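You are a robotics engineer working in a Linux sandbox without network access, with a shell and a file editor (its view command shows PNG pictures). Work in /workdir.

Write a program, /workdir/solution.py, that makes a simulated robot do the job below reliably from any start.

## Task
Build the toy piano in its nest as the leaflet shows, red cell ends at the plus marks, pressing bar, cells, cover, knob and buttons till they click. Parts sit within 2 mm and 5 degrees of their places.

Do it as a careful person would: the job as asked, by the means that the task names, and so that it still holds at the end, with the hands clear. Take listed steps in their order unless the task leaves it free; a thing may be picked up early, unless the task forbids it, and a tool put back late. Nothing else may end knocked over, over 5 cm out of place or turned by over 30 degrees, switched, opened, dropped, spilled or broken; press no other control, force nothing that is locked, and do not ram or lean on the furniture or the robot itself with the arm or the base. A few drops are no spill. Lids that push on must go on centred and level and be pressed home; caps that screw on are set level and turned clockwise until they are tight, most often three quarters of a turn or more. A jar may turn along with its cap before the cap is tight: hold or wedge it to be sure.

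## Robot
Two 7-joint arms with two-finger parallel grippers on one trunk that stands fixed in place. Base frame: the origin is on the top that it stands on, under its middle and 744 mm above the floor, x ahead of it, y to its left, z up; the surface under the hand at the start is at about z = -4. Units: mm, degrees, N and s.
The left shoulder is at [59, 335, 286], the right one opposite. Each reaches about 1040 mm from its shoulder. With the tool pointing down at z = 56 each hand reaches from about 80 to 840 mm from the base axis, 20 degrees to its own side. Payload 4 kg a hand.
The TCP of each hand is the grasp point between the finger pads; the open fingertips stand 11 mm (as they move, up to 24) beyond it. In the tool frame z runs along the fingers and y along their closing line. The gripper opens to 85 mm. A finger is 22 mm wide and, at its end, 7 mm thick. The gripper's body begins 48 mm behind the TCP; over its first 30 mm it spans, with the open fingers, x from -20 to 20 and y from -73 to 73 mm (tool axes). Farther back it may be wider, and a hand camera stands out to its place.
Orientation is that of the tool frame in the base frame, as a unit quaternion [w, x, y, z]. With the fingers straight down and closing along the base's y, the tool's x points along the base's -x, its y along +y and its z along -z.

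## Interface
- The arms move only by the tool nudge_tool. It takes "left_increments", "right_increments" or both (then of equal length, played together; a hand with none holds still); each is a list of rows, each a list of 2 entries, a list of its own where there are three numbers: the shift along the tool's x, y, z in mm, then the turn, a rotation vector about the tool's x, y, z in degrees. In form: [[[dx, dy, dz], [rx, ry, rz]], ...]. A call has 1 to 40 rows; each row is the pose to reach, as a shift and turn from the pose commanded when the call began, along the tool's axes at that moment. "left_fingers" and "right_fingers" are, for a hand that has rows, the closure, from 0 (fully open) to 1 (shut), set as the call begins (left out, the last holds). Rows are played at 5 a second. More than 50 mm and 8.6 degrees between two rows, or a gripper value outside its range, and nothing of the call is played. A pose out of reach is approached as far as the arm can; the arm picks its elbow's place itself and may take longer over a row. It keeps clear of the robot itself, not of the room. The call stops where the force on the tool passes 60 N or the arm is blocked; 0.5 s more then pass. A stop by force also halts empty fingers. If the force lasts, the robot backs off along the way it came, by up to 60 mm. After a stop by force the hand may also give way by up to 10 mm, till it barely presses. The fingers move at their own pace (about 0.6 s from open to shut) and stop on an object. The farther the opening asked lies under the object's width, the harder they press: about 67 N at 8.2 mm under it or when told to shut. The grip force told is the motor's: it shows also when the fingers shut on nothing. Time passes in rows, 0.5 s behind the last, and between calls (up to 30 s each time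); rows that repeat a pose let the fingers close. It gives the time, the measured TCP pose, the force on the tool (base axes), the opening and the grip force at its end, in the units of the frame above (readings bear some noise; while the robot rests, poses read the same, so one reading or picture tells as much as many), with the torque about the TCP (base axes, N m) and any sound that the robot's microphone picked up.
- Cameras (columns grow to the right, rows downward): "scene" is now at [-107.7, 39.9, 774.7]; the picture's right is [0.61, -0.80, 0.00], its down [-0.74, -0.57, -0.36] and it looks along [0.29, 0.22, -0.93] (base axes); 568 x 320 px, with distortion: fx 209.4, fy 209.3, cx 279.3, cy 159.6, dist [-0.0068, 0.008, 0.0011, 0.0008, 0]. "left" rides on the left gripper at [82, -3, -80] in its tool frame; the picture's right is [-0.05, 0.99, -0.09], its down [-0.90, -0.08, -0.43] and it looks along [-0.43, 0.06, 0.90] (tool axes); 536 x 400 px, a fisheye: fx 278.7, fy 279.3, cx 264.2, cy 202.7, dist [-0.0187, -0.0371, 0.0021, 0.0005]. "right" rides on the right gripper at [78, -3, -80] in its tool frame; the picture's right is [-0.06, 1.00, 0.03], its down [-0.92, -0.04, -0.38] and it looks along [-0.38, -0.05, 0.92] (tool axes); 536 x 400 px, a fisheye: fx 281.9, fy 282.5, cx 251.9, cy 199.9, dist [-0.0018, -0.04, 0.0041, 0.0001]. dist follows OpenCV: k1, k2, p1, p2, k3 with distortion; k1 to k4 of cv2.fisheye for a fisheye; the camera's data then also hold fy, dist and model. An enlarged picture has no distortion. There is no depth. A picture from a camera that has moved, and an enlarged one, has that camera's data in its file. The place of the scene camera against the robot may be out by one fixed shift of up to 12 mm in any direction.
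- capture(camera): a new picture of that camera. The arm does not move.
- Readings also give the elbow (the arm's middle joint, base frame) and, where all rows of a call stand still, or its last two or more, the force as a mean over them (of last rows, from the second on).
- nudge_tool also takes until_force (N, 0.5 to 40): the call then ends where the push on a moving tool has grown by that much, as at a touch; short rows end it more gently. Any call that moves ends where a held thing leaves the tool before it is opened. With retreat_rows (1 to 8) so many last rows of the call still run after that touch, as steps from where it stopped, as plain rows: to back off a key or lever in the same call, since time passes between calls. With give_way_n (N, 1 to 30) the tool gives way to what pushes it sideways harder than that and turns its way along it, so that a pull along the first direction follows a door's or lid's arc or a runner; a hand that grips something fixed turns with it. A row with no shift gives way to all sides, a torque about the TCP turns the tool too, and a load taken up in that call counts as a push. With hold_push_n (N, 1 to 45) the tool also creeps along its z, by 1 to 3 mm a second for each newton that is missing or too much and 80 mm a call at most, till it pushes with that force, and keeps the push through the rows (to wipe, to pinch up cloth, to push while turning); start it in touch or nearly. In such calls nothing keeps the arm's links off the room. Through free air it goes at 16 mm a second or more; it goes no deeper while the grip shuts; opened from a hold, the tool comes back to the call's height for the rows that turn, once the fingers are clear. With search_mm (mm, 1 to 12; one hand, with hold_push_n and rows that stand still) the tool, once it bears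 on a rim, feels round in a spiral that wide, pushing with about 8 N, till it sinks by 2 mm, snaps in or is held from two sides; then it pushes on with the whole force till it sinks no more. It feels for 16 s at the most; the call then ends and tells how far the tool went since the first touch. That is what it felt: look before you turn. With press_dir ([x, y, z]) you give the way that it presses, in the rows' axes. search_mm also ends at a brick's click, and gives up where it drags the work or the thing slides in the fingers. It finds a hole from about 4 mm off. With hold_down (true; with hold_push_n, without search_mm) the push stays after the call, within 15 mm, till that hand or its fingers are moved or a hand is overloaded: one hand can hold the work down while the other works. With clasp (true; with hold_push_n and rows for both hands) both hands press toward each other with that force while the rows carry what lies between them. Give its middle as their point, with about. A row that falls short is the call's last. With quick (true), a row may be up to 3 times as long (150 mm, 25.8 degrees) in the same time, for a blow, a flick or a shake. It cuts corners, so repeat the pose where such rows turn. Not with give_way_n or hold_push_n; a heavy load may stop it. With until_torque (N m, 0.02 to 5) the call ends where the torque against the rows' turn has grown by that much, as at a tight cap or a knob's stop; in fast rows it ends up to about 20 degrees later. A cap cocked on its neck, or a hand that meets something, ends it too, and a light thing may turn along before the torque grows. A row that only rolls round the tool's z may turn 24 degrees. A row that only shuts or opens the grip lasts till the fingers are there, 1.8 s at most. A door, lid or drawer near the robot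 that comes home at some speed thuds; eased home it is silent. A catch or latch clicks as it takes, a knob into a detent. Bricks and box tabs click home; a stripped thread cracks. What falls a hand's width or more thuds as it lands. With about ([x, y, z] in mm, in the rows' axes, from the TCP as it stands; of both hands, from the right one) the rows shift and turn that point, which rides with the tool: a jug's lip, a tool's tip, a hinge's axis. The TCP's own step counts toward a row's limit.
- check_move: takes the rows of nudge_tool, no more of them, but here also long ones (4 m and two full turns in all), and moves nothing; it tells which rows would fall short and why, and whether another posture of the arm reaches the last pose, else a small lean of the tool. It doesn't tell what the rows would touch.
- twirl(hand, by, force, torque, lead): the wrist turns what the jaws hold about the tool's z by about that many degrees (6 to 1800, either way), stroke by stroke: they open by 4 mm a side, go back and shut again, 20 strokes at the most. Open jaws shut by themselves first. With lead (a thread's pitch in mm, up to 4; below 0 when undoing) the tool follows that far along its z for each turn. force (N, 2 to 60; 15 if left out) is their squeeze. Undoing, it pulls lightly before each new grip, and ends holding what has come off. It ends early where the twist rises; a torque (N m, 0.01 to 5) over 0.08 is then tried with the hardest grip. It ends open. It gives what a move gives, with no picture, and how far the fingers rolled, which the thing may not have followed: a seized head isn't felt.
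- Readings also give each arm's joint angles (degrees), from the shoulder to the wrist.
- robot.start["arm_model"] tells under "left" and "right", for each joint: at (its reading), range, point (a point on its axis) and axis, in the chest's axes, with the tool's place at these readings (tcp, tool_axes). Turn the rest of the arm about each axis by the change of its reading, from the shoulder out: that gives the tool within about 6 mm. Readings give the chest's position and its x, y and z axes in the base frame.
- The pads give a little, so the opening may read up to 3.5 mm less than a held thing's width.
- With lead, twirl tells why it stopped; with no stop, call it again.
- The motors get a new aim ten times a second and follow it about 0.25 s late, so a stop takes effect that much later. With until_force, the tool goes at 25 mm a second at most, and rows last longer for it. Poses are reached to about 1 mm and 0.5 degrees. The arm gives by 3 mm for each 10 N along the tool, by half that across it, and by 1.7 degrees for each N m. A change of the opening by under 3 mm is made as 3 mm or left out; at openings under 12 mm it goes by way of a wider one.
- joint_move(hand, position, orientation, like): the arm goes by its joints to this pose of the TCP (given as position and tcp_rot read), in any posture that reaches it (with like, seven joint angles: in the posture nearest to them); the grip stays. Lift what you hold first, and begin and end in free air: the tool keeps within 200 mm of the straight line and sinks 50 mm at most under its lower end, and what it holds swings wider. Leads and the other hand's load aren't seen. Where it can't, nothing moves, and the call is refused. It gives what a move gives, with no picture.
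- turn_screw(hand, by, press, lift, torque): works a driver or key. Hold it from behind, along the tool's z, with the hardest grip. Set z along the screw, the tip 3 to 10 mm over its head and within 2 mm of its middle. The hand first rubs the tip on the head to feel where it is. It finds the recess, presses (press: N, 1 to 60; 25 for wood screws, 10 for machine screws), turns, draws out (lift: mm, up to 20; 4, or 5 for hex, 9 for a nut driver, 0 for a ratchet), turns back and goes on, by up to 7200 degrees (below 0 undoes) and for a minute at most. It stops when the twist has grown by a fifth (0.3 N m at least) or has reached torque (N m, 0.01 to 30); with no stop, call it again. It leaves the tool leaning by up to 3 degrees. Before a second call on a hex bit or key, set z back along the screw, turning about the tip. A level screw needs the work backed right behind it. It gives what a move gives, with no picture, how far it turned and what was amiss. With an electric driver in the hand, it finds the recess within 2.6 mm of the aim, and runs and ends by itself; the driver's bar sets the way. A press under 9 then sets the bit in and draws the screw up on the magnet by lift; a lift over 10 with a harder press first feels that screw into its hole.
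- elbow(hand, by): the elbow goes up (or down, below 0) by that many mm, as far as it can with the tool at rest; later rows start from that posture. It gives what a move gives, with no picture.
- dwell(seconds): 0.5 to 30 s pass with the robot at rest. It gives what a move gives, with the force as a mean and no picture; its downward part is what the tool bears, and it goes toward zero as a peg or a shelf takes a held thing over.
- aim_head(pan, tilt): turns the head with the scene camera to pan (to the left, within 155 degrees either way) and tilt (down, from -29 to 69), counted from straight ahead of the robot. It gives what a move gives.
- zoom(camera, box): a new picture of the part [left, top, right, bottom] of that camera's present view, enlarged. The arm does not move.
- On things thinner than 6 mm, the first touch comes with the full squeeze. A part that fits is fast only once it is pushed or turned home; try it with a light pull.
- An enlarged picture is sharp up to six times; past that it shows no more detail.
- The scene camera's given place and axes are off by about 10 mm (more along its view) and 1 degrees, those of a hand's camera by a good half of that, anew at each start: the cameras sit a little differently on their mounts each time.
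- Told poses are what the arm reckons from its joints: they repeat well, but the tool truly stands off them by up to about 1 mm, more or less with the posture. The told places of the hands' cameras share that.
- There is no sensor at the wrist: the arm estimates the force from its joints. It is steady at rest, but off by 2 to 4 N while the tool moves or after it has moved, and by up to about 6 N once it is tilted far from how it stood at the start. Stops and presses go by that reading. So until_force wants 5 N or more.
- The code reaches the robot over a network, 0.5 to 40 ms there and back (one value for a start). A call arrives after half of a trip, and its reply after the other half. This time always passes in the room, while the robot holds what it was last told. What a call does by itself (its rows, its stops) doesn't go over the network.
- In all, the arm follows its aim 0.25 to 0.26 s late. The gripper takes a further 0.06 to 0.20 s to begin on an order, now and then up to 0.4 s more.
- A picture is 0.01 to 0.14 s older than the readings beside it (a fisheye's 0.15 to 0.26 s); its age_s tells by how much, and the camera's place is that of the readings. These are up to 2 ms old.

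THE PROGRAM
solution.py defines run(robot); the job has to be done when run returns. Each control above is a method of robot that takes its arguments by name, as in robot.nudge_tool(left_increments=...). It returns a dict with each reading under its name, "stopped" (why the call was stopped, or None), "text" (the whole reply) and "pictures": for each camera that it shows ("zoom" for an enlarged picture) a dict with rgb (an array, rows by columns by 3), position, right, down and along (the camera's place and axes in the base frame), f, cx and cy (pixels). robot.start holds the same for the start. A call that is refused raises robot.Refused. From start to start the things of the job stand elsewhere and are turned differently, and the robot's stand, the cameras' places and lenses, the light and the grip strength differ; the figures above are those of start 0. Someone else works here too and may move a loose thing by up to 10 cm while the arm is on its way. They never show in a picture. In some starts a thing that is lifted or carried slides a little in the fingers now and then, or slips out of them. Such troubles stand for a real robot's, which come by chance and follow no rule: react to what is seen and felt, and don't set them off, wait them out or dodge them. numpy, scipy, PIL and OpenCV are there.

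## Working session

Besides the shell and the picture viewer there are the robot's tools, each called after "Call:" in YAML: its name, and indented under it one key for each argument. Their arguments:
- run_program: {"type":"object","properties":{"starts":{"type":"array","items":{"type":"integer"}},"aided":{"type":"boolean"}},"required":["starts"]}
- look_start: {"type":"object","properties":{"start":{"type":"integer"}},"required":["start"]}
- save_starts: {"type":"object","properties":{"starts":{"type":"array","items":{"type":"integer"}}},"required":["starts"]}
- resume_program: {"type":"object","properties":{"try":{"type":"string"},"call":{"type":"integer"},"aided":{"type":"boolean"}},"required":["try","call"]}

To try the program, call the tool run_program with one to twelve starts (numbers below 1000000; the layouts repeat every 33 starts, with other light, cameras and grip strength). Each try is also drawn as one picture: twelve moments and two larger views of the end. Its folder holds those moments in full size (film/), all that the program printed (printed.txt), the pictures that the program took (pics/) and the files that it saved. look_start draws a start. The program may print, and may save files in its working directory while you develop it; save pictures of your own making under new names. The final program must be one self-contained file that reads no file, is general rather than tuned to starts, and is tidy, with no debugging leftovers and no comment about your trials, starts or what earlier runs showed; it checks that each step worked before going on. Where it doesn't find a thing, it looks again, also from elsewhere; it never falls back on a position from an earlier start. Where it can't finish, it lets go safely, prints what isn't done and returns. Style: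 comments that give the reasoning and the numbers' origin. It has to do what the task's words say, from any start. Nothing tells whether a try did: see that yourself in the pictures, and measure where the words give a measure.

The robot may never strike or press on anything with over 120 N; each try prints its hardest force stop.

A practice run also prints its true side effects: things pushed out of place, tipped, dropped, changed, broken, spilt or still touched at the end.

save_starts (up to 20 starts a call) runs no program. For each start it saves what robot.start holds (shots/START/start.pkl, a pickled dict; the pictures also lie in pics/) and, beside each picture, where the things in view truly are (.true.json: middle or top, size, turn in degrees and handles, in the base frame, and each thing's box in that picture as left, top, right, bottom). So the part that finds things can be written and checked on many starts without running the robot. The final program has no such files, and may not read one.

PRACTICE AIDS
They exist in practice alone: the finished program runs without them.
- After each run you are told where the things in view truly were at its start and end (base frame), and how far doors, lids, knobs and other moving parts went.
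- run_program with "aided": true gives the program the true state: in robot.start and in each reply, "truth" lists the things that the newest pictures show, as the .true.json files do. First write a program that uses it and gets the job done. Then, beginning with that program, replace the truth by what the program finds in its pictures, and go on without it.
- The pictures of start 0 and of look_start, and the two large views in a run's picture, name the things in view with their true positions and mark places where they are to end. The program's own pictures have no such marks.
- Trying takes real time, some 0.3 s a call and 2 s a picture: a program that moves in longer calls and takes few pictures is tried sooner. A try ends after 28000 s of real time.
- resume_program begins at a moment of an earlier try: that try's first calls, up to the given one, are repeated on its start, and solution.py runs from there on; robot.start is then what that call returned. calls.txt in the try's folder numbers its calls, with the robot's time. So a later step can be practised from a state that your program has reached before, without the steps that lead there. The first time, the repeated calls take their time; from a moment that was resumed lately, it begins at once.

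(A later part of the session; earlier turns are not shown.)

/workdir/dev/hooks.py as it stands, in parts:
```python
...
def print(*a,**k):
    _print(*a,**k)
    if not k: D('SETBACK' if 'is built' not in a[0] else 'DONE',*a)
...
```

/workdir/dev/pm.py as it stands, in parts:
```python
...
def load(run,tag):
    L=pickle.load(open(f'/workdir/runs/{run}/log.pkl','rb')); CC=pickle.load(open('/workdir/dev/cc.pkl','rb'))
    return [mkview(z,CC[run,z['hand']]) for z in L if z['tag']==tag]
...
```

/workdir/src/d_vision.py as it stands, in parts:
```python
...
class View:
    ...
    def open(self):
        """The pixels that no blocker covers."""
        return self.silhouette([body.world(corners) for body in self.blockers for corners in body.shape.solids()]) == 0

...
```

View /workdir/v/a.png

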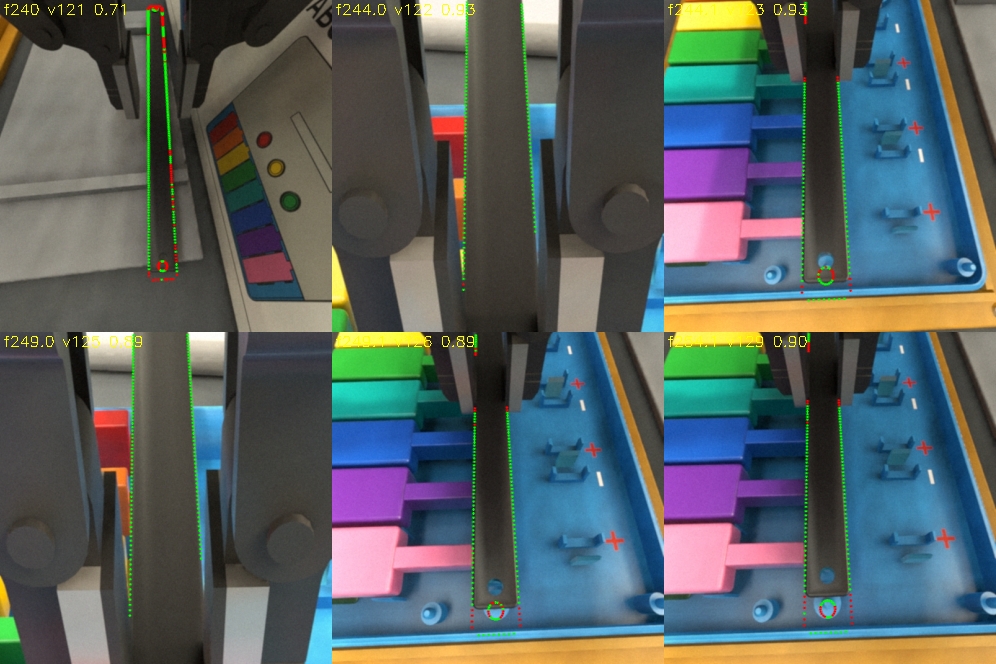

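```bash
cd /workdir && cat src/d_vision.py; grep -n "def bar_shape" -A14 src/c_models.py
```

```text
# ---------------------------------------------------------------------------
# Pictures, and fitting the wire models to their edges.
# ---------------------------------------------------------------------------
def camera_pose(picture):
    T = shift(picture["position"])
    axes = np.column_stack([picture["right"], picture["down"], picture["along"]])
    T[:3, :3] = Rotation.from_matrix(axes).as_matrix()
    return T


def sample(image, uv):
    grid = uv.reshape(uv.shape[0], -1, 2).astype(np.float32)
    values = cv2.remap(image, grid, None, cv2.INTER_LINEAR, borderMode=cv2.BORDER_REPLICATE)
    return values.reshape(uv.shape[:-1] + image.shape[2:])


class View:
    """An enlarged picture (which has no distortion) with its camera's pose and what blocks its sight."""

    def __init__(self, picture, pose, blockers=()):
        self.rgb = picture["rgb"]
        self.f = picture["f"]
        self.centre = np.array([picture["cx"], picture["cy"]])
        self.size = np.array(self.rgb.shape[1::-1])
        self.pose = pose
        self.blockers = list(blockers)
        self.smooth = cv2.GaussianBlur(self.rgb.astype(np.float32), (0, 0), 0.8)

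    @property
    def eye(self):
        return self.pose[:3, 3]

    def carried(self, T):
        view = copy.copy(self)
        view.pose, view.blockers = T @ self.pose, [body.carried(T) for body in self.blockers]
        return view

    @cached_property
    def hsv(self):
        """Hue, saturation and brightness. Table, trays and paper are grey, which gives the colour cast."""
        px = self.smooth[::6, ::6].reshape(-1, 3)
        px = px[(px.min(1) > 45) & (px.max(1) < 245) & (px.min(1) > 0.68 * px.max(1))]
        cast = np.median(px / px.mean(1, keepdims=True), axis=0) if len(px) > 300 else np.float32(1)
        return cv2.cvtColor(self.smooth / cast, cv2.COLOR_RGB2HSV)

    @cached_property
    def open(self):
        """The pixels that no blocker covers."""
        return self.silhouette([body.world(corners) for body in self.blockers for corners in body.shape.solids()]) == 0

    @cached_property
    def steps(self):
        """The pixels on sharp edges; shadows and the table's grain are softer."""
        return cv2.Canny(cv2.GaussianBlur(self.rgb, (0, 0), 1.0), 30, 60, L2gradient=True) > 0

    @cached_property
    def grain(self):
        """The step, in grey levels a pixel, that grain alone seldom reaches. A third of any picture is plain."""
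        slopes = np.linalg.norm(self.smooth[::4, 2:] - self.smooth[::4, :-2], axis=2) / 2
        return max(2.2, 2.8 * np.percentile(slopes, 35))

    @cached_property
    def edge_distances(self):
        """For normals in steps of 22.5 degrees, how many pixels away the nearest edge with such a normal is."""
        slopes = cv2.Sobel(self.smooth, -1, 1, 0) + 1j * cv2.Sobel(self.smooth, -1, 0, 1)
        doubled = np.angle(np.sum(slopes ** 2, axis=2), deg=True)
        edges = cv2.Canny(np.uint8(self.smooth), 6 * self.grain, 12 * self.grain, L2gradient=True) > 0
        return np.array([cv2.distanceTransform(np.uint8(~edges | (np.abs(wrap(doubled - 45 * k)) > 45)), cv2.DIST_L2, 3)
                         for k in range(8)])

    def silhouette(self, solids):
        mask = np.zeros(self.rgb.shape[:2], np.uint8)
        for corners in solids:
            uv, depth = self.project(corners)
            if depth.min() > 1:
                cv2.fillConvexPoly(mask, cv2.convexHull(np.rint(uv).astype(np.int32)), 1)
        return mask

    def chroma(self):
        """From 0 to 1, how surely each pixel is coloured; in the dark, grain alone gives some saturation."""
        return np.clip((self.hsv[..., 1] - 0.15 - 8 / (self.hsv[..., 2] + 1)) / 0.12, 0, 1)

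    def tint(self, hue):
        """From 0 to 1, how surely each pixel has that hue. The kit's colours lie at least 23 degrees apart."""
        return np.clip((20 - np.abs(wrap(self.hsv[..., 0] - hue))) / 6, 0, 1) * self.chroma()

    def darkness(self):
        return -np.log(self.hsv[..., 2] + 15)

    def hue_at(self, points):
        x, y = np.clip(np.rint(self.project(points)[0]), 0, self.size - 1).astype(int).T
        h, s, _ = self.hsv[y, x].T
        return float(np.angle(np.sum(s ** 2 * np.exp(1j * np.radians(h))), deg=True))

    def project(self, points):
        q = apply(inv(self.pose), points)
        depth = np.maximum(q[..., 2], 1.0)
        return self.f * q[..., :2] / depth[..., None] + self.centre, depth

    def shows(self, uv, border=3):
        return np.all((uv > border) & (uv < self.size - 1 - border), axis=-1)

    def sees(self, points):
        return self.shows(self.project(points)[0]) & ~self.blocked(points, margin=2)

    def on_level(self, uv, z):
        """Where the rays of these pixels meet the level z."""
        xy = (np.asarray(uv, float) - self.centre) / self.f
        ray = np.concatenate([xy, np.ones(xy.shape[:-1] + (1,))], axis=-1) @ self.pose[:3, :3].T
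        return self.eye + ray * ((z - self.eye[2]) / np.minimum(ray[..., 2:], -0.05))

    def blocked(self, points, others=(), margin=0.7):
        hidden = np.zeros(len(points), bool)
        for body in self.blockers + list(others):
            hidden |= body.shape.hides(body.local(points), body.local(self.eye), margin)
        return hidden


@dataclass
class Edges:
    """The edge points of a body that a view shows, each with the picture's edges across it."""
    view: View
    index: np.ndarray
    points: np.ndarray
    uv: np.ndarray
    normal: np.ndarray
    mm_per_px: np.ndarray
    outline: np.ndarray
    offsets: np.ndarray = None
    strength: np.ndarray = None

    def moved(self, body):
        """How far each point goes along its normal, in pixels, when the body stands so."""
        return np.sum((self.view.project(body.world(self.points))[0] - self.uv) * self.normal, axis=1)


def visible_edges(body, view, others=()):
    eye = body.local(view.eye)
    points, facing, outline = body.shape.seen_from(eye)
    # A rounded edge is sharp only as an outline; seen face on, its place depends on the light.
    facing &= outline | (body.shape.rows[:, 12] < 0.7)
    uv, depth = view.project(body.world(points))
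    index = np.flatnonzero(facing & view.shows(uv) & (depth > 20))
    index = index[~body.shape.hides(points[index], eye)]
    index = index[~view.blocked(body.world(points[index]), others)]
    along = view.project(body.world(points[index] + 0.1 * body.shape.rows[index, 3:6]))[0] - uv[index]
    lengthwise = np.linalg.norm(along, axis=1) * depth[index] / view.f > 0.025
    index, along = index[lengthwise], unit(along[lengthwise])
    return Edges(view, index, points[index], uv[index], along[:, ::-1] * (1, -1), depth[index] / view.f,
                 outline[index])


def find_edges(edges, reach, keep=6):
    """Notes the sharpest colour steps within reach (mm) across each edge point."""
    half = int(np.clip(reach / np.median(edges.mm_per_px), 3, 70)) + 2
    steps = np.arange(-half, half + 1)
    line = edges.uv[:, None] + steps[None, :, None] * edges.normal[:, None]
    along = (edges.normal[:, ::-1] * (1, -1))[:, None]
    profile = sum(sample(edges.view.smooth, line + along * k) for k in (-1.2, 0, 1.2)) / 3
    slope = np.linalg.norm(profile[:, 2:] - profile[:, :-2], axis=2) / 2
    before, middle, after = slope[:, :-2], slope[:, 1:-1], slope[:, 2:]
    peaks = np.where((middle >= before) & (middle > after), middle, 0)
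    where = steps[2:-2] + 0.5 * (before - after) / np.minimum(before - 2 * middle + after, -1e-6) * (peaks > 0)
    best = np.argsort(-peaks, axis=1)[:, :keep]
    edges.offsets = np.take_along_axis(where, best, axis=1)
    peaks = np.take_along_axis(peaks, best, axis=1)
    edges.strength = peaks ** 4 / (peaks ** 4 + edges.view.grain ** 4) * (0.6 + 0.4 * peaks / (peaks + 10))
    return edges


def nearest_edges(edges, moved, width):
    """For each point, the miss (mm) to its likeliest edge, and that edge's weight."""
    miss = (edges.offsets - moved[:, None]) * edges.mm_per_px[:, None]
    width = np.maximum(width, 0.7 * edges.mm_per_px)[:, None]
    weight = edges.strength * np.exp(-0.5 * (miss / width) ** 2)
    best = np.argmax(weight, axis=1)[:, None]
    return np.take_along_axis(miss, best, 1)[:, 0], np.take_along_axis(weight, best, 1)[:, 0]


def nudged(body, x):
    """The body shifted and turned along its pivot's axes, and scaled."""
    move = body.pivot @ shift(x[:3]) @ turn(x[3:6]) @ inv(body.pivot)
    return replace(body, pose=body.pose @ move, scale=body.scale + x[6])


def centred(body):
    return replace(body, pivot=shift(body.shape.corners().mean(0) * body.scale))


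def turned(body, attitude):
    """The body turned about its own middle."""
    middle = centred(body).pivot
    return replace(body, pose=body.pose @ middle @ attitude @ inv(middle))


def rescaled(body, view, scale):
    """The body at another scale, and so much nearer or farther that it looks the same."""
    return replace(body.carried(shift((body.pose[:3, 3] - view.eye) * (scale / body.scale - 1))), scale=scale)


def fit(body, views, doubt, others=(), search=None, widths=(1.2, 0.6, 0.3, 0.2)):
    """Moves the body until its edges lie on those of the views.

    doubt: how far its x, y, z, three turns and scale may be off (0: not at all).
    search: ranges of the same seven values to be tried out in full beforehand.
    """
    doubt = np.array(doubt, float)
    free = np.flatnonzero(doubt)
    x = np.zeros(7)

    def gather(reach):
        here = nudged(body, x)
        found = [visible_edges(here, view, others) for view in views]
        found = [find_edges(e, reach) for e in found if len(e.index) > 3]
        slopes = [np.column_stack([e.moved(nudged(body, x + 1e-3 * row)) for row in np.eye(7)]) * 1e3
                  for e in found]
        return found, slopes

    if search is not None:
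        tries = np.array(list(itertools.product(*[np.atleast_1d(r) for r in search])), np.float32)
        found, slopes = gather(1.0)
        if found:
            reach = max(np.percentile((np.abs(J) @ np.abs(tries).max(0)) * e.mm_per_px, 90)
                        for e, J in zip(found, slopes))
            x = tries[np.argmax(sum(votes(find_edges(e, reach + 1, 12), J, tries, widths[0] * 0.6)
                                    for e, J in zip(found, slopes)))].astype(float)
    for width in widths:
        found, slopes = gather(2.5 * width)
        if not found:
            return replace(body, score=0.0, count=0)
        J = np.vstack([J * e.mm_per_px[:, None] for e, J in zip(found, slopes)])[:, free]
        # An edge is placed to about a pixel, and neighbouring points err alike: hence 0.3 mm at best.
        noise = np.concatenate([np.hypot(0.3, 1.5 * e.mm_per_px) for e in found])
        begin = x.copy()
        for _ in range(5):
            pairs = [nearest_edges(e, S @ (x - begin), width) for e, S in zip(found, slopes)]
            miss, weight = (np.concatenate(a) for a in zip(*pairs))
            weighted = J.T * (weight / noise ** 2)
            normal = weighted @ J + np.diag(doubt[free] ** -2)
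            x[free] += np.linalg.solve(normal, weighted @ miss - x[free] / doubt[free] ** 2)
    return replace(nudged(body, x), score=float(np.mean(np.minimum(weight / 0.4, 1))), count=len(weight))


def votes(edges, slopes, tries, width):
    """For each small move to be tried, how well the edge points would then meet the picture's edges."""
    some = slice(None, None, max(1, len(edges.index) // 250))
    steps = np.arange(-72, 73)
    width = np.maximum(width / edges.mm_per_px[some], 1.0)[:, None, None]
    table = np.max(edges.strength[some, :, None]
                   * np.exp(-0.5 * ((edges.offsets[some, :, None] - steps) / width) ** 2), axis=1)
    total = np.zeros(len(tries))
    for row, slope in zip(table, slopes[some].astype(np.float32)):
        total += row[np.clip(np.rint(tries @ slope).astype(int) + 72, 0, 144)]
    return total


def closeness(edges, moves, width):
    """From 0 to 1, how near each edge point comes to an edge that runs its way, for moves by (point, u or v, try)."""
    u, v = np.clip(edges.uv[..., None] + moves + 0.5, 0, edges.view.size[:, None] - 1).astype(int).swapaxes(0, 1)
    direction = np.rint(np.arctan2(edges.normal[:, 1:], edges.normal[:, :1]) * 8 / np.pi).astype(int) % 8
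    return 1 / (1 + (edges.view.edge_distances[direction, v, u] * edges.mm_per_px[:, None] / width) ** 2)


def shaken(body, views, spread):
    """A random search that closes in on the best match. It is coarser than a fit, but reaches much farther.

    spread: the likely errors of the body's x, y, z and three turns.
    """
    chance = np.random.default_rng(0)
    sparse = replace(body, shape=body.shape.only(slice(None, None, 1 + len(body.shape.rows) // 200)))
    found = [visible_edges(sparse, view) for view in views]
    slopes = [np.stack([e.view.project(nudged(body, row).world(e.points))[0] - e.uv for row in np.eye(7)[:6]], axis=-1)
              for e in found]
    best = np.zeros((1, 6))
    for share, width in ((1, 3), (0.45, 2), (0.2, 1.2), (0.08, 0.8)):
        tries = chance.choice(best, 1200) + chance.normal(size=(1200, 6)) * spread * share
        total = sum(closeness(e, slope @ tries.T, width).sum(0) for e, slope in zip(found, slopes))
        best = tries[np.argsort(-total)[:15]]
    return replace(nudged(body, np.append(best[0], 0)), score=total.max() / (1 + sum(len(e.index) for e in found)))


def span(reach, step):
    count = int(round(reach / step))
    return np.arange(-count, count + 1) * step


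116:def bar_shape():
117-    s = Shape(0.6)
118-    s.box((-122, -7, 0), (122, 7, 8), 1.2, step=1.5)
119-    for x in (-116, 116):
120-        s.hole(x, 2.2, 8)
121-    return s
122-
123-
124-def speaker_shape():
125-    s = Shape(1.0)
126-    s.drum((0, 0, 0), 19.8, 12)
127-    s.circle((0, 0, 0), 19.8, -90, 0)
128-    s.circle((0, 0, 12), 19.8, 90, 0)
129-    return s
130-
```

```bash
cd /workdir && cat src/b_shape.py; cat dev/lib.py
```

```text
# ---------------------------------------------------------------------------
# Wire models: points along the edges of a thing, and the solids that hide them.
# ---------------------------------------------------------------------------
class Shape:
    """Each edge point has a place, a tangent, the normals of its two faces and a rounding radius.

    Opposite normals mark the axis of a cylinder, whose outline depends on the eye.
    """

    def __init__(self, step=1.5):
        self.step = step
        self.rows = np.zeros((0, 14))
        self.boxes = []
        self.drums = []
        self.bounds = None
        self.spine = np.zeros((1, 3))       # points along x of a shape that is bent up or down

    def add(self, place, tangent, n1, n2, radius=0.0, side=0.0):
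        columns = [np.broadcast_to(np.asarray(a, float), place.shape) for a in (place, tangent, n1, n2)]
        self.rows = np.vstack([self.rows, np.hstack(columns + [np.tile([radius, side], (len(place), 1))])])

    def line(self, a, b, n1=Z, n2=Z, radius=0.0, side=0.0, step=None):
        a, b = np.array(a, float), np.array(b, float)
        count = max(1, int(np.linalg.norm(b - a) / (step or self.step) + 0.37))
        t = (np.arange(count)[:, None] + 0.5) / count
        self.add(a + t * (b - a), unit(b - a), n1, n2, radius, side)

    def circle(self, centre, r, slope1=90, slope2=90, axis=2, rounding=0.0, arc=(0, 360)):
        """A face's slope is its normal's angle: 0 outward, 90 along the axis, 180 inward."""
        w, u, v = np.roll(np.eye(3), -axis, axis=0)
        count = max(8, int(np.radians(arc[1] - arc[0]) * r / self.step + 0.37))
        t = np.radians(arc[0] + (arc[1] - arc[0]) * (np.arange(count)[:, None] + 0.5) / count)
        out = u * np.cos(t) + v * np.sin(t)
        n1, n2 = (out * np.cos(a) + w * np.sin(a) for a in np.radians([slope1, slope2]))
        self.add(np.array(centre, float) + r * out, np.cross(w, out), n1, n2, rounding)

    def hole(self, x, r, depth):
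        self.circle((x, 0, depth), r, 90, 180)
        self.circle((x, 0, 0), r, -90, -90)

    def outline(self, corners):
        for a, b in zip(corners, corners[1:] + corners[:1]):
            self.line(a, b, step=0.8)

    def box(self, lo, hi, rounding=0.0, foot=True, edges=True, step=None):
        ends = np.array([lo, hi], float)
        self.boxes.append((ends[0] + 0.3 * rounding, ends[1] - 0.3 * rounding))
        if not edges:
            return
        for k, a, b in itertools.product(range(3), (0, 1), (0, 1)):
            i, j = (k + 1) % 3, (k + 2) % 3
            n1, n2 = np.eye(3)[i] * (2 * a - 1), np.eye(3)[j] * (2 * b - 1)
            if (n1 + n2)[2] < 0 and not foot:
                continue
            edge = ends.copy()
            edge[:, i], edge[:, j] = ends[a, i], ends[b, j]
            edge[:, k] += (rounding, -rounding)
            self.line(*edge, n1, n2, rounding, step=step)

    def drum(self, foot, r, length, axis=2, solid=True, step=None):
        foot, w = np.array(foot, float), np.eye(3)[axis]
        for side in (-1, 1):
            self.line(foot, foot + w * length, w, -w, r, side, step)
        if solid:
            self.drums.append((foot, r, length, axis))

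    def pin(self, x, y, z0, z1, r, tip_r, cone):
        """A peg with a conical tip."""
        self.drum((x, y, z0), r, z1 - z0 - cone, step=1.0)
        self.circle((x, y, z1), tip_r, 90, 30)

    def joined(self, other, offset):
        """This shape together with another one at that offset."""
        both = Shape()
        both.rows = np.vstack([self.rows, other.rows + np.pad(offset, (0, 11))])
        both.boxes = self.boxes + [(lo + offset, hi + offset) for lo, hi in other.boxes]
        both.drums = self.drums + [(foot + offset, *rest) for foot, *rest in other.drums]
        return both

    def only(self, chosen):
        part = copy.copy(self)
        part.rows = self.rows[chosen]
        return part

    def crosswise(self, least):
        """Only the edges that run across x: they alone tell where a long part begins and ends."""
        return self.only(np.abs(self.rows[:, 4]) > least)

    def solids(self):
        """For each solid, points whose hull it is."""
        found = [np.array(list(itertools.product(*zip(lo, hi)))) for lo, hi in self.boxes]
        t = np.linspace(0, 2 * np.pi, 16, endpoint=False)[:, None]
        for foot, r, length, axis in self.drums:
            w, u, v = np.roll(np.eye(3), -axis, axis=0)
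            ring = foot + r * (u * np.cos(t) + v * np.sin(t))
            found.append(np.vstack([ring, ring + w * length]))
        return found

    def corners(self):
        """The corners of the box around all solids."""
        if self.bounds is None:
            points = np.vstack(self.solids())
            self.bounds = np.array(list(itertools.product(*zip(points.min(0), points.max(0)))))
        return self.bounds

    @property
    def size(self):
        return float(np.linalg.norm(np.ptp(self.corners(), axis=0)))

    def seen_from(self, eye):
        """The points as they show from there, whether a face shows there, and whether they are outline."""
        place, tangent, n1, n2 = (self.rows[:, i:i + 3] for i in (0, 3, 6, 9))
        radius, side = self.rows[:, 12:13], self.rows[:, 13]
        core = place - radius * (n1 + n2)
        ray = eye - core
        ray -= tangent * np.sum(ray * tangent, axis=1, keepdims=True)
        front1, front2 = (np.sum(ray * n, axis=1) > radius[:, 0] for n in (n1, n2))
        across = np.cross(tangent, unit(ray))
        across *= np.where(side != 0, side, np.sign(np.sum(across * (n1 + n2), axis=1)))[:, None]
        lean = np.minimum(radius / np.linalg.norm(ray, axis=1, keepdims=True), 1.0)
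        across = across * np.sqrt(1 - lean ** 2) + unit(ray) * lean
        outline = (side != 0) | (front1 != front2)
        points = core + radius * np.where(outline[:, None], across, unit(n1 + n2))
        return points, np.where(side != 0, lean[:, 0] < 1, front1 | front2), outline

    def hides(self, points, eye, margin=-0.15):
        """Whether the solids, grown by the margin, lie between the points and the eye."""
        ray = eye - points
        ray[np.abs(ray) < 1e-9] = 1e-9
        hidden = np.zeros(len(points), bool)
        least, most = np.vstack([points, eye]).min(0) - margin, np.vstack([points, eye]).max(0) + margin
        for lo, hi in self.boxes:
            if (lo > most).any() or (hi < least).any():
                continue
            a, b = (lo - margin - points) / ray, (hi + margin - points) / ray
            hidden |= np.maximum(np.minimum(a, b).max(1), 0) < np.minimum(np.maximum(a, b).min(1), 1)
        for foot, r, length, axis in self.drums:
            rest = [k for k in range(3) if k != axis]
            if (foot - r > most)[rest].any() or (foot + r < least)[rest].any():
                continue
            p, d = (points - foot)[:, rest], ray[:, rest]
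            dd = np.sum(d * d, axis=1)
            middle = -np.sum(p * d, axis=1) / dd
            half = np.sqrt(np.maximum(middle ** 2 - (np.sum(p * p, axis=1) - (r + margin) ** 2) / dd, 0))
            a = (foot[axis] - margin - points[:, axis]) / ray[:, axis]
            b = (foot[axis] + length + margin - points[:, axis]) / ray[:, axis]
            enter = np.maximum(np.maximum(np.minimum(a, b), middle - half), 0)
            hidden |= enter < np.minimum(np.minimum(np.maximum(a, b), middle + half), 1)
        return hidden


@dataclass
class Body:
    """A shape at a pose, with its scale and, once fitted, the share of its edge points that were found."""
    shape: Shape
    pose: np.ndarray
    scale: float = 1.0
    score: float = 0.0
    count: int = 0
    pivot: np.ndarray = field(default_factory=lambda: np.eye(4))    # the axes along which a fit moves it
    hue: float = None

    def local(self, points):
        return apply(inv(self.pose), points) / self.scale

    def world(self, points):
        return apply(self.pose, np.asarray(points, float) * self.scale)

    def carried(self, T):
        return replace(self, pose=T @ self.pose)

    def pose_at(self, x):
        """The pose that a bent body would have if it ran straight on from x."""
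        low, mid, high = np.interp((x - 5, x, x + 5), self.shape.spine[:, 0], self.shape.spine[:, 2])
        return (self.pose @ shift(np.array([x, 0, mid]) * self.scale) @ turn(Y * np.degrees(np.arctan2(low - high, 10)))
                @ shift(X * -x * self.scale))

    @property
    def middle(self):
        return self.world(self.shape.corners().mean(0))

    @property
    def size(self):
        return self.shape.size


def apart(a, b):
    """How far apart two bodies' middles are, seen from above."""
    return float(np.linalg.norm((a.middle - b.middle)[:2]))


import os,glob,pickle,sys,time,json
exec(''.join(open(f).read() for f in sorted(glob.glob('/workdir/src/*.py'))))
np.set_printoptions(suppress=True,linewidth=170,precision=2)
def draw(v,bodies,sc=1.0,others=(),flip=True,text=''):
    im=cv2.resize(v.rgb[:,:,::-1],None,fx=sc,fy=sc,interpolation=cv2.INTER_CUBIC if sc>=1 else cv2.INTER_AREA)
    for b in bodies:
        e=visible_edges(b,v,others)
        if len(e.index)<1: continue
        find_edges(e,1); m,w=nearest_edges(e,np.zeros(len(e.uv)),.2)
        for u,k in zip(e.uv,w): cv2.circle(im,tuple(int(round(((x+.5)*sc-.5)*8)) for x in u),5,(0,255,0) if k>.15 else (0,0,255),-1,cv2.LINE_AA,3)
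    if flip: im=im[::-1,::-1].copy()
    cv2.putText(im,text,(3,14),0,0.5,(0,255,255),1); return im
def mont(name,ims,cols):
    ims=list(ims); H=max(i.shape[0] for i in ims);W=max(i.shape[1] for i in ims)
    ims=[cv2.copyMakeBorder(i,0,H-i.shape[0],0,W-i.shape[1],0) for i in ims]
    while len(ims)%cols: ims.append(ims[0]*0)
    cv2.imwrite('/workdir/v/'+name+'.png',np.vstack([np.hstack(ims[i:i+cols]) for i in range(0,len(ims),cols)]))
def truth(s): return json.load(open(f'/workdir/shots/{s%33}/pics/000_scene.true.json'))['things']
SC=np.load('/workdir/dev/scales.npy')
def rundir(s): return sorted(glob.glob(f'/workdir/runs/*_start{s}'))[-1] if isinstance(s,int) else '/workdir/runs/'+s
def loadlog(s):
    memo={}
    def un(o):
        if isinstance(o,dict):
            if '__c' not in o: return {k:un(v) for k,v in o.items()}
            if id(o) not in memo:
                d={k:un(v) for k,v in o.items() if k!='__c'}
                if o['__c']=='View':
                    x=View(dict(rgb=cv2.imdecode(np.frombuffer(d.pop('rgb'),np.uint8),1),f=d['f'],cx=d['centre'][0],cy=d['centre'][1]),d['pose'],d['blockers'])
                else: x=object.__new__(globals()[o['__c']])
                x.__dict__.update(d); memo[id(o)]=x
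            return memo[id(o)]
        if isinstance(o,(list,tuple)): return [un(v) for v in o]
        return o
    raw=pickle.load(open(rundir(s)+'/log.pkl','rb')); return un(raw)
def views(L,who=''): return [e[1] for e in L if e[0]=='view' and who in e[1].who]
class LazyLog:
    def __init__(s,r): s.raw=pickle.load(open(rundir(r)+'/log.pkl','rb')); s.memo={}
    def un(s,o):
        if isinstance(o,dict):
            if '__c' not in o: return {k:s.un(v) for k,v in o.items()}
            if id(o) not in s.memo:
                d={k:s.un(v) for k,v in o.items() if k!='__c'}
                if o['__c']=='View': x=View(dict(rgb=cv2.imdecode(np.frombuffer(d.pop('rgb'),np.uint8),1),f=d['f'],cx=d['centre'][0],cy=d['centre'][1]),d['pose'],d['blockers'])
                else: x=object.__new__(globals()[o['__c']])
                x.__dict__.update(d); s.memo[id(o)]=x
            return s.memo[id(o)]
        if isinstance(o,(list,tuple)): return [s.un(v) for v in o]
        return o
    def __getitem__(s,i): return s.un(s.raw[i])
    def ev(s,n): return [e for e in s.raw if e[0]=='view' and e[1]['n']==n][0]
    def view(s,n): return s.un(s.ev(n)[1])
    def truth(s,n,name=''): return [t for t in s.ev(n)[2] or [] if name in t['name']]
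    def ns(s,who): return [e[1]['n'] for e in s.raw if e[0]=='view' and who in e[1]['who']]
    @property
    def base(s): return s.un([e for e in s.raw if e[0]=='base'][0][1])
def loadck(r,n):
    u=pickle.Unpickler(open(rundir(r)+'/ck%d.pkl'%n,'rb')); u.persistent_load=lambda k: None if k=='robot' else globals()[k]
    return u.load()
```

```bash
cd /workdir && cat src/i_find.py; python - <<'E'
import json,glob,collections
c=collections.defaultdict(collections.Counter)
for f in glob.glob('shots/*/pics/000_scene.true.json'):
    for t in json.load(open(f))['things']:
        if t['name'] in('key bar','contact board','dome strip'): c[t['name']][t.get('tilt')]+=1
print(dict(c))
E
```

```text
# ---------------------------------------------------------------------------
# Spotting the parts in a picture of the table.
# ---------------------------------------------------------------------------
def colouring(kind, hue):
    """The kind's colours (a hue, "dark", "grey" or "light"), each with the solids that have it."""
    solids = kind.shape.solids()
    if kind is CELL:
        red, black = Shape(), Shape()
        red.drum((7.9, 0, 0), 7.13, 16.1, axis=0)
        black.drum((-25.2, 0, 0), 7.13, 33.1, axis=0)
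        return [(HUES["red"], red.solids()), ("dark", black.solids())]
    if kind is SPEAKER:
        # Its glossy top shows anything from black to light grey.
        return [("grey", solids)]
    return [({BOARD: 152, STRIP: "dark", BAR: "dark", COVER: "light"}.get(kind, hue), solids)]


def outlines(view, kind, hue, table, scale, middle, reach):
    """Places within reach of the middle where that kind's silhouette fits the colours of the view."""
    level = table + kind.rest
    size = np.ptp(kind.shape.corners(), axis=0)
    if kind is SPEAKER:
        rings = Plan(view, level + size[2], middle, reach + size[0], 1).rings(size[0] / 2 * scale, 6)
        return [Body(kind.shape, shift(*place, level), scale, score ** 2) for place, score in rings]
    plan = Plan(view, level + 4, middle, reach + size.max() / 2, 2 if size.max() > 80 else 1.2)
    colours = colouring(kind, hue)
    extent = np.array(plan.valid.shape[::-1]) * plan.cell
    regions = [(plan.origin + extent / 2, extent.max() / 2, 8)]
    if not isinstance(colours[0][0], str):
        # Only around patches of its colour, unless one is so large (the base, the nest) that it may be joined to that.
        patches = (plan.lay(view.tint(colours[0][0])) > 0.5) & plan.valid
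        _, _, stats, middles = cv2.connectedComponentsWithStats(patches.astype(np.uint8))
        share = stats[1:, cv2.CC_STAT_AREA] * plan.cell ** 2 / (size[0] * size[1])
        regions = [(*regions[0][:2], 3)] * int(kind is KEY and any(share > 1.5)) + [
            (plan.origin + place * plan.cell, min(0.7 * size.max(), 75), 1) for place in middles[1:][(share > 0.15) & (share < 3)]]
    if not regions:
        return []
    layers = [(plan.sources(view.darkness() * (1 if colour == "dark" else -1), 0.06) if isinstance(colour, str)
               else plan.sources(view.tint(colour), 0.08), solids) for colour, solids in colours]
    # From one turn to the next, the far end moves by about 4 mm.
    yaws = [0] if kind.repeat == ROUND else np.arange(0, 180 if kind is COVER else kind.repeat, 500 / size.max())
    found = [body for place, leeway, count in regions
             for body in match_outline(plan, layers, Body(kind.shape, shift(*place, level), scale), leeway, yaws, count)]
    return found + [replace(body, pose=body.pose @ flat(0, 2, 0, 180)) for body in found if kind is COVER]


def purity(view, kind, hue, body):
    """From 0 to 1, how far the body's silhouette has the kind's colours and a band around it has not."""
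    px = view.f / view.project(body.middle)[1]
    result = 1.0
    for colour, solids in colouring(kind, hue):
        mask = view.silhouette([body.world(corners) for corners in solids])
        depth, distance = (cv2.distanceTransform(m, cv2.DIST_L2, 3) / px for m in (mask, 1 - mask))
        inside, band = (depth > 2) & view.open, (distance > 2.5) & (distance < 5) & view.open
        if inside.sum() < 8 or band.sum() < 8:
            return 0.0
        if colour == "grey":
            result *= np.mean(view.chroma()[inside] < 0.5)
        elif isinstance(colour, str):
            shade = view.darkness() * (1 if colour == "dark" else -1)
            coloured = view.chroma() > 0.5
            unlike = (shade < np.percentile(shade[inside], 30) - 0.1) | coloured
            # Rubber or a glossy cell may be of much the same grey as the table.
            result *= max(unlike[band].mean(), 0.6 * (colour == "dark")) * (1 - coloured[inside].mean())
        else:
            tint = view.tint(colour)
            result *= tint[inside].mean() * max(0.0, 1 - 2 * tint[band].mean())
    return float(result)


def hue_of(view, body, part):
    """The mean hue of those of a key's pixels that have about the part's. Overexposed, orange turns yellow."""
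    if part.kind is KEY:
        weights = view.silhouette([body.world(corners) for corners in body.shape.solids()]) * view.tint(part.hue)
        weights = weights * np.where(view.smooth.max(2) < 245, 1, 0.02)
        return part.hue + np.sum(weights * wrap(view.hsv[..., 0] - part.hue)) / (weights.sum() + 1)
    return None


def freedom(kind, across, up, angle):
    """Doubts for a fit, without the turn that a round part does not show."""
    return across, across, up, angle * (kind is not CELL), angle, angle * (kind.repeat != ROUND), 0


def best_fit(kind, body, views, doubt, others=(), **options):
    """Like fit; for the limp strip, with the bend that suits it best."""
    if kind is not STRIP:
        return fit(body, views, doubt, others, **options)
    fits = {}
    for curls in (range(-30, 16, 5), None):
        best = max(fits, key=lambda curl: fits[curl].score, default=0)
        for curl in curls or (best - 2, best - 1, best + 1, best + 2):
            fits[curl] = fit(replace(body, shape=strip_shape(curl)), views, doubt, others, **options)
    return max(fits.values(), key=lambda found: found.score)


def pinned_down(kind, body, view):
    """The body fitted to one view, from a place good to 3 mm across the line of sight.

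    Its height stays, and its scale takes up the error in that.
    """
    swing = 0 if kind.repeat == ROUND else min(np.degrees(6 / kind.size), 9)
    lean = min(600 / kind.size, 10)
    doubt, widths = (5, 5, 0, lean * (kind is not CELL), lean, swing, 0.03), (1.2, 0.8, 0.5, 0.3, 0.2)
    found = [fit(centred(body), [view], doubt, widths=widths,
                 search=(span(3, 1), span(3, 1), 0, 0, 0, np.unique(swing * span(1, 0.25)), 0))]
    if kind.long:
        slid = fit(replace(found[0], shape=body.shape.crosswise(0.85)), [view], (30, 0, 0, 0, 0, 0, 0.03), widths=(0.8, 0.5),
                   search=(span(35, 0.5), 0, 0, 0, 0, 0, span(0.03, 0.005)))
        found = [fit(centred(rough), [view], doubt, widths=widths[1:])
                 for rough in (replace(slid, shape=body.shape), between_ends(body, view))]
    found = [replace(body, score=body.score * marks_found(kind, body, [view], (0.5, 0.5, 0, 0, 0, 0, 0))) for body in found]
    return max(found, key=lambda body: body.score)


def between_ends(body, view):
    """The long body with each end sought by itself: the shadow beside it can mislead by its whole width."""
    edges, half = visible_edges(body, view), body.shape.rows[:, 0].max()
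    x = edges.points[:, 0] / half
    slopes = np.stack([view.project(body.world(edges.points + axis))[0] - edges.uv for axis in (X, Y)], axis=-1)
    grid = np.dstack(np.meshgrid(span(36, 0.75), span(21, 0.75)))
    ends = []
    for chosen in (x < -0.85, x > 0.85):
        end = replace(edges, uv=edges.uv[chosen], normal=edges.normal[chosen], mm_per_px=edges.mm_per_px[chosen])
        scores = closeness(end, slopes[chosen] @ grid.reshape(-1, 2).T, 0.8).sum(0).reshape(grid.shape[:2])
        ends.append([grid[row, column] for (column, row), _ in peaks_of(np.float32(scores), 25, 4)])
    pairs = np.array([(a, b) for a, b in itertools.product(*ends)])
    moves = pairs.mean(1).T + x[:, None, None] * (pairs[:, 1] - pairs[:, 0]).T / 2
    scores = (1 + 3 * (np.abs(x) > 0.85)) @ closeness(edges, slopes @ moves, 0.8) * (np.ptp(pairs[..., 0], axis=1) < 0.08 * half)
    a, b = (body.world((side * half + dx, dy, 0)) for side, (dx, dy) in zip((-1, 1), pairs[np.argmax(scores)]))
    return replace(body, pose=flat(*(a + b) / 2, np.degrees(np.arctan2(*(b - a)[1::-1]))), scale=np.linalg.norm(b - a) / 2 / half)


def marks_found(kind, body, views, doubt, others=()):
    """Any long shadow has two straight sides; the ends, holes, pads and domes of both halves tell a long part."""
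    result = 1.0
    if kind.long:
        marks = body.shape.crosswise(0.05)
        for half in (marks.only(marks.rows[:, 0] < 0), marks.only(marks.rows[:, 0] > 0)):
            shown = max(np.mean(view.sees(body.world(half.rows[:, :3]))) for view in views)
            found = fit(replace(body, shape=half), views, doubt, others, widths=(doubt[0], 0.4, 0.2))
            result *= shown * found.score + (1 - shown) * 0.55
    return result


def spot(view, part, table, scale, middle, reach, hints=()):
    """The things in the view that look like that part; true ones score 0.4 or more."""
    found, kind = [], part.kind
    for rough in outlines(view, kind, part.hue, table + 12 * part.astray, scale, middle, reach) + list(hints):
        if rough.score > 0.25 and view.sees(rough.middle[None])[0]:
            body = pinned_down(kind, rough, view)
            if part.astray and body.score < 0.55:
                # A part that has fallen may lie on any face, so its colour and rough outline have to do.
                body = replace(rough, score=0.45 + 0.2 * body.score)
            likeness = min(rough.score / 0.65, 1) * purity(view, kind, part.hue, body)
            score = body.score * likeness ** (0.5 if kind.long or part.astray else 1)
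            if score > 0.2:
                found.append(replace(body, score=score, scale=scale, hue=hue_of(view, body, part)))
    return found


def attitudes(kind):
    """Turns from standing upright to the ways in which a fallen part may lie."""
    if kind.repeat == ROUND:
        return [np.eye(4), DOWN] + [turn(Z * yaw) @ turn(X * tilt) for yaw in range(0, 360, 30) for tilt in (40, 90, 140)]
    # A cell looks the same all round, and the bar the same from below.
    rolls = {CELL: [0], COVER: [0], BAR: range(-60, 120, 30)}.get(kind, range(0, 360, 30))
    return [turn((Y if kind is KEY else X) * roll) for roll in rolls]


def fallen(views, part, guess, piano):
    """The part, lying anyhow within some 40 mm of the guess, from views from several sides."""
    kind = part.kind
    level = guess.pose[2, 3] - kind.rest
    roughs = [(rough.score * (0.1 + purity(view, kind, part.hue, rough)), rough, view) for view in views
              for rough in outlines(view, kind, part.hue, level, guess.scale, guess.middle, 30) if apart(rough, guess) < 70]
    roughs = sorted(roughs, key=lambda rough: -rough[0])[:4] + [(0, guess, views[0])]
    swing = min(1000 / kind.size, 15)
    spread = np.array([4 + 10 * kind.long, 4, 10, 10, 15 if kind is KEY else swing, swing / 2])
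    found = [replace(guess, score=1.0)]
    for (_, rough, view), attitude in itertools.product(roughs, attitudes(kind)):
        pose = turned(rough, attitude).pose
        # The least sure direction is the line of sight.
        axes = shift(rough.middle) @ toward(view.eye - rough.middle) @ turn(Z * yaw_of(rough.pose))
        found.append(shaken(replace(rough, pose=pose, pivot=inv(pose) @ axes, shape=kind.laid), views, spread))

    def merit(body):
        """A wrong face may match as well as the right one, but with fewer edges."""
        colour = np.mean([purity(view, kind, part.hue, body) for view in views])
        return (body.score - 0.45) * np.sqrt(body.count) * min(colour + 0.05, 0.4)

    found.sort(key=lambda body: -body.score)
    for keep, refit in ((36, fit), (6, partial(best_fit, kind))):
        found = [refit(centred(body), views, freedom(kind, 2, 2, 8), [piano]) for body in found[:keep]]
        found.sort(key=merit, reverse=True)
    body, marks = max(((body, marks_found(kind, body, views, (1.5, 1.5, 3, 5, 3, 1, 0), [piano])) for body in found),
                      key=lambda pair: merit(pair[0]) * pair[1])
    if kind is CELL:
        body.pose = body.pose @ turn(X * -np.degrees(np.arctan2(body.pose[2, 1], body.pose[2, 2])))
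    if kind is BAR and body.pose[:3, 2] @ guess.pose[:3, 2] < -0.5:
        body = turned(body, DOWN)
    colour = max(purity(view, kind, part.hue, body) for view in views)
    # A pose that is mostly hidden has few edges to miss.
    shown = body.count / sum(len(visible_edges(body, view).index) + 1 for view in views)
    return replace(body, score=body.score * marks * min(colour / 0.3, 1) * min(shown / 0.5, 1), hue=hue_of(views[0], body, part))


{'contact board': Counter({0: 53}), 'dome strip': Counter({0: 53}), 'key bar': Counter({0: 49, 5: 2, 4: 1, 6: 1})}
```

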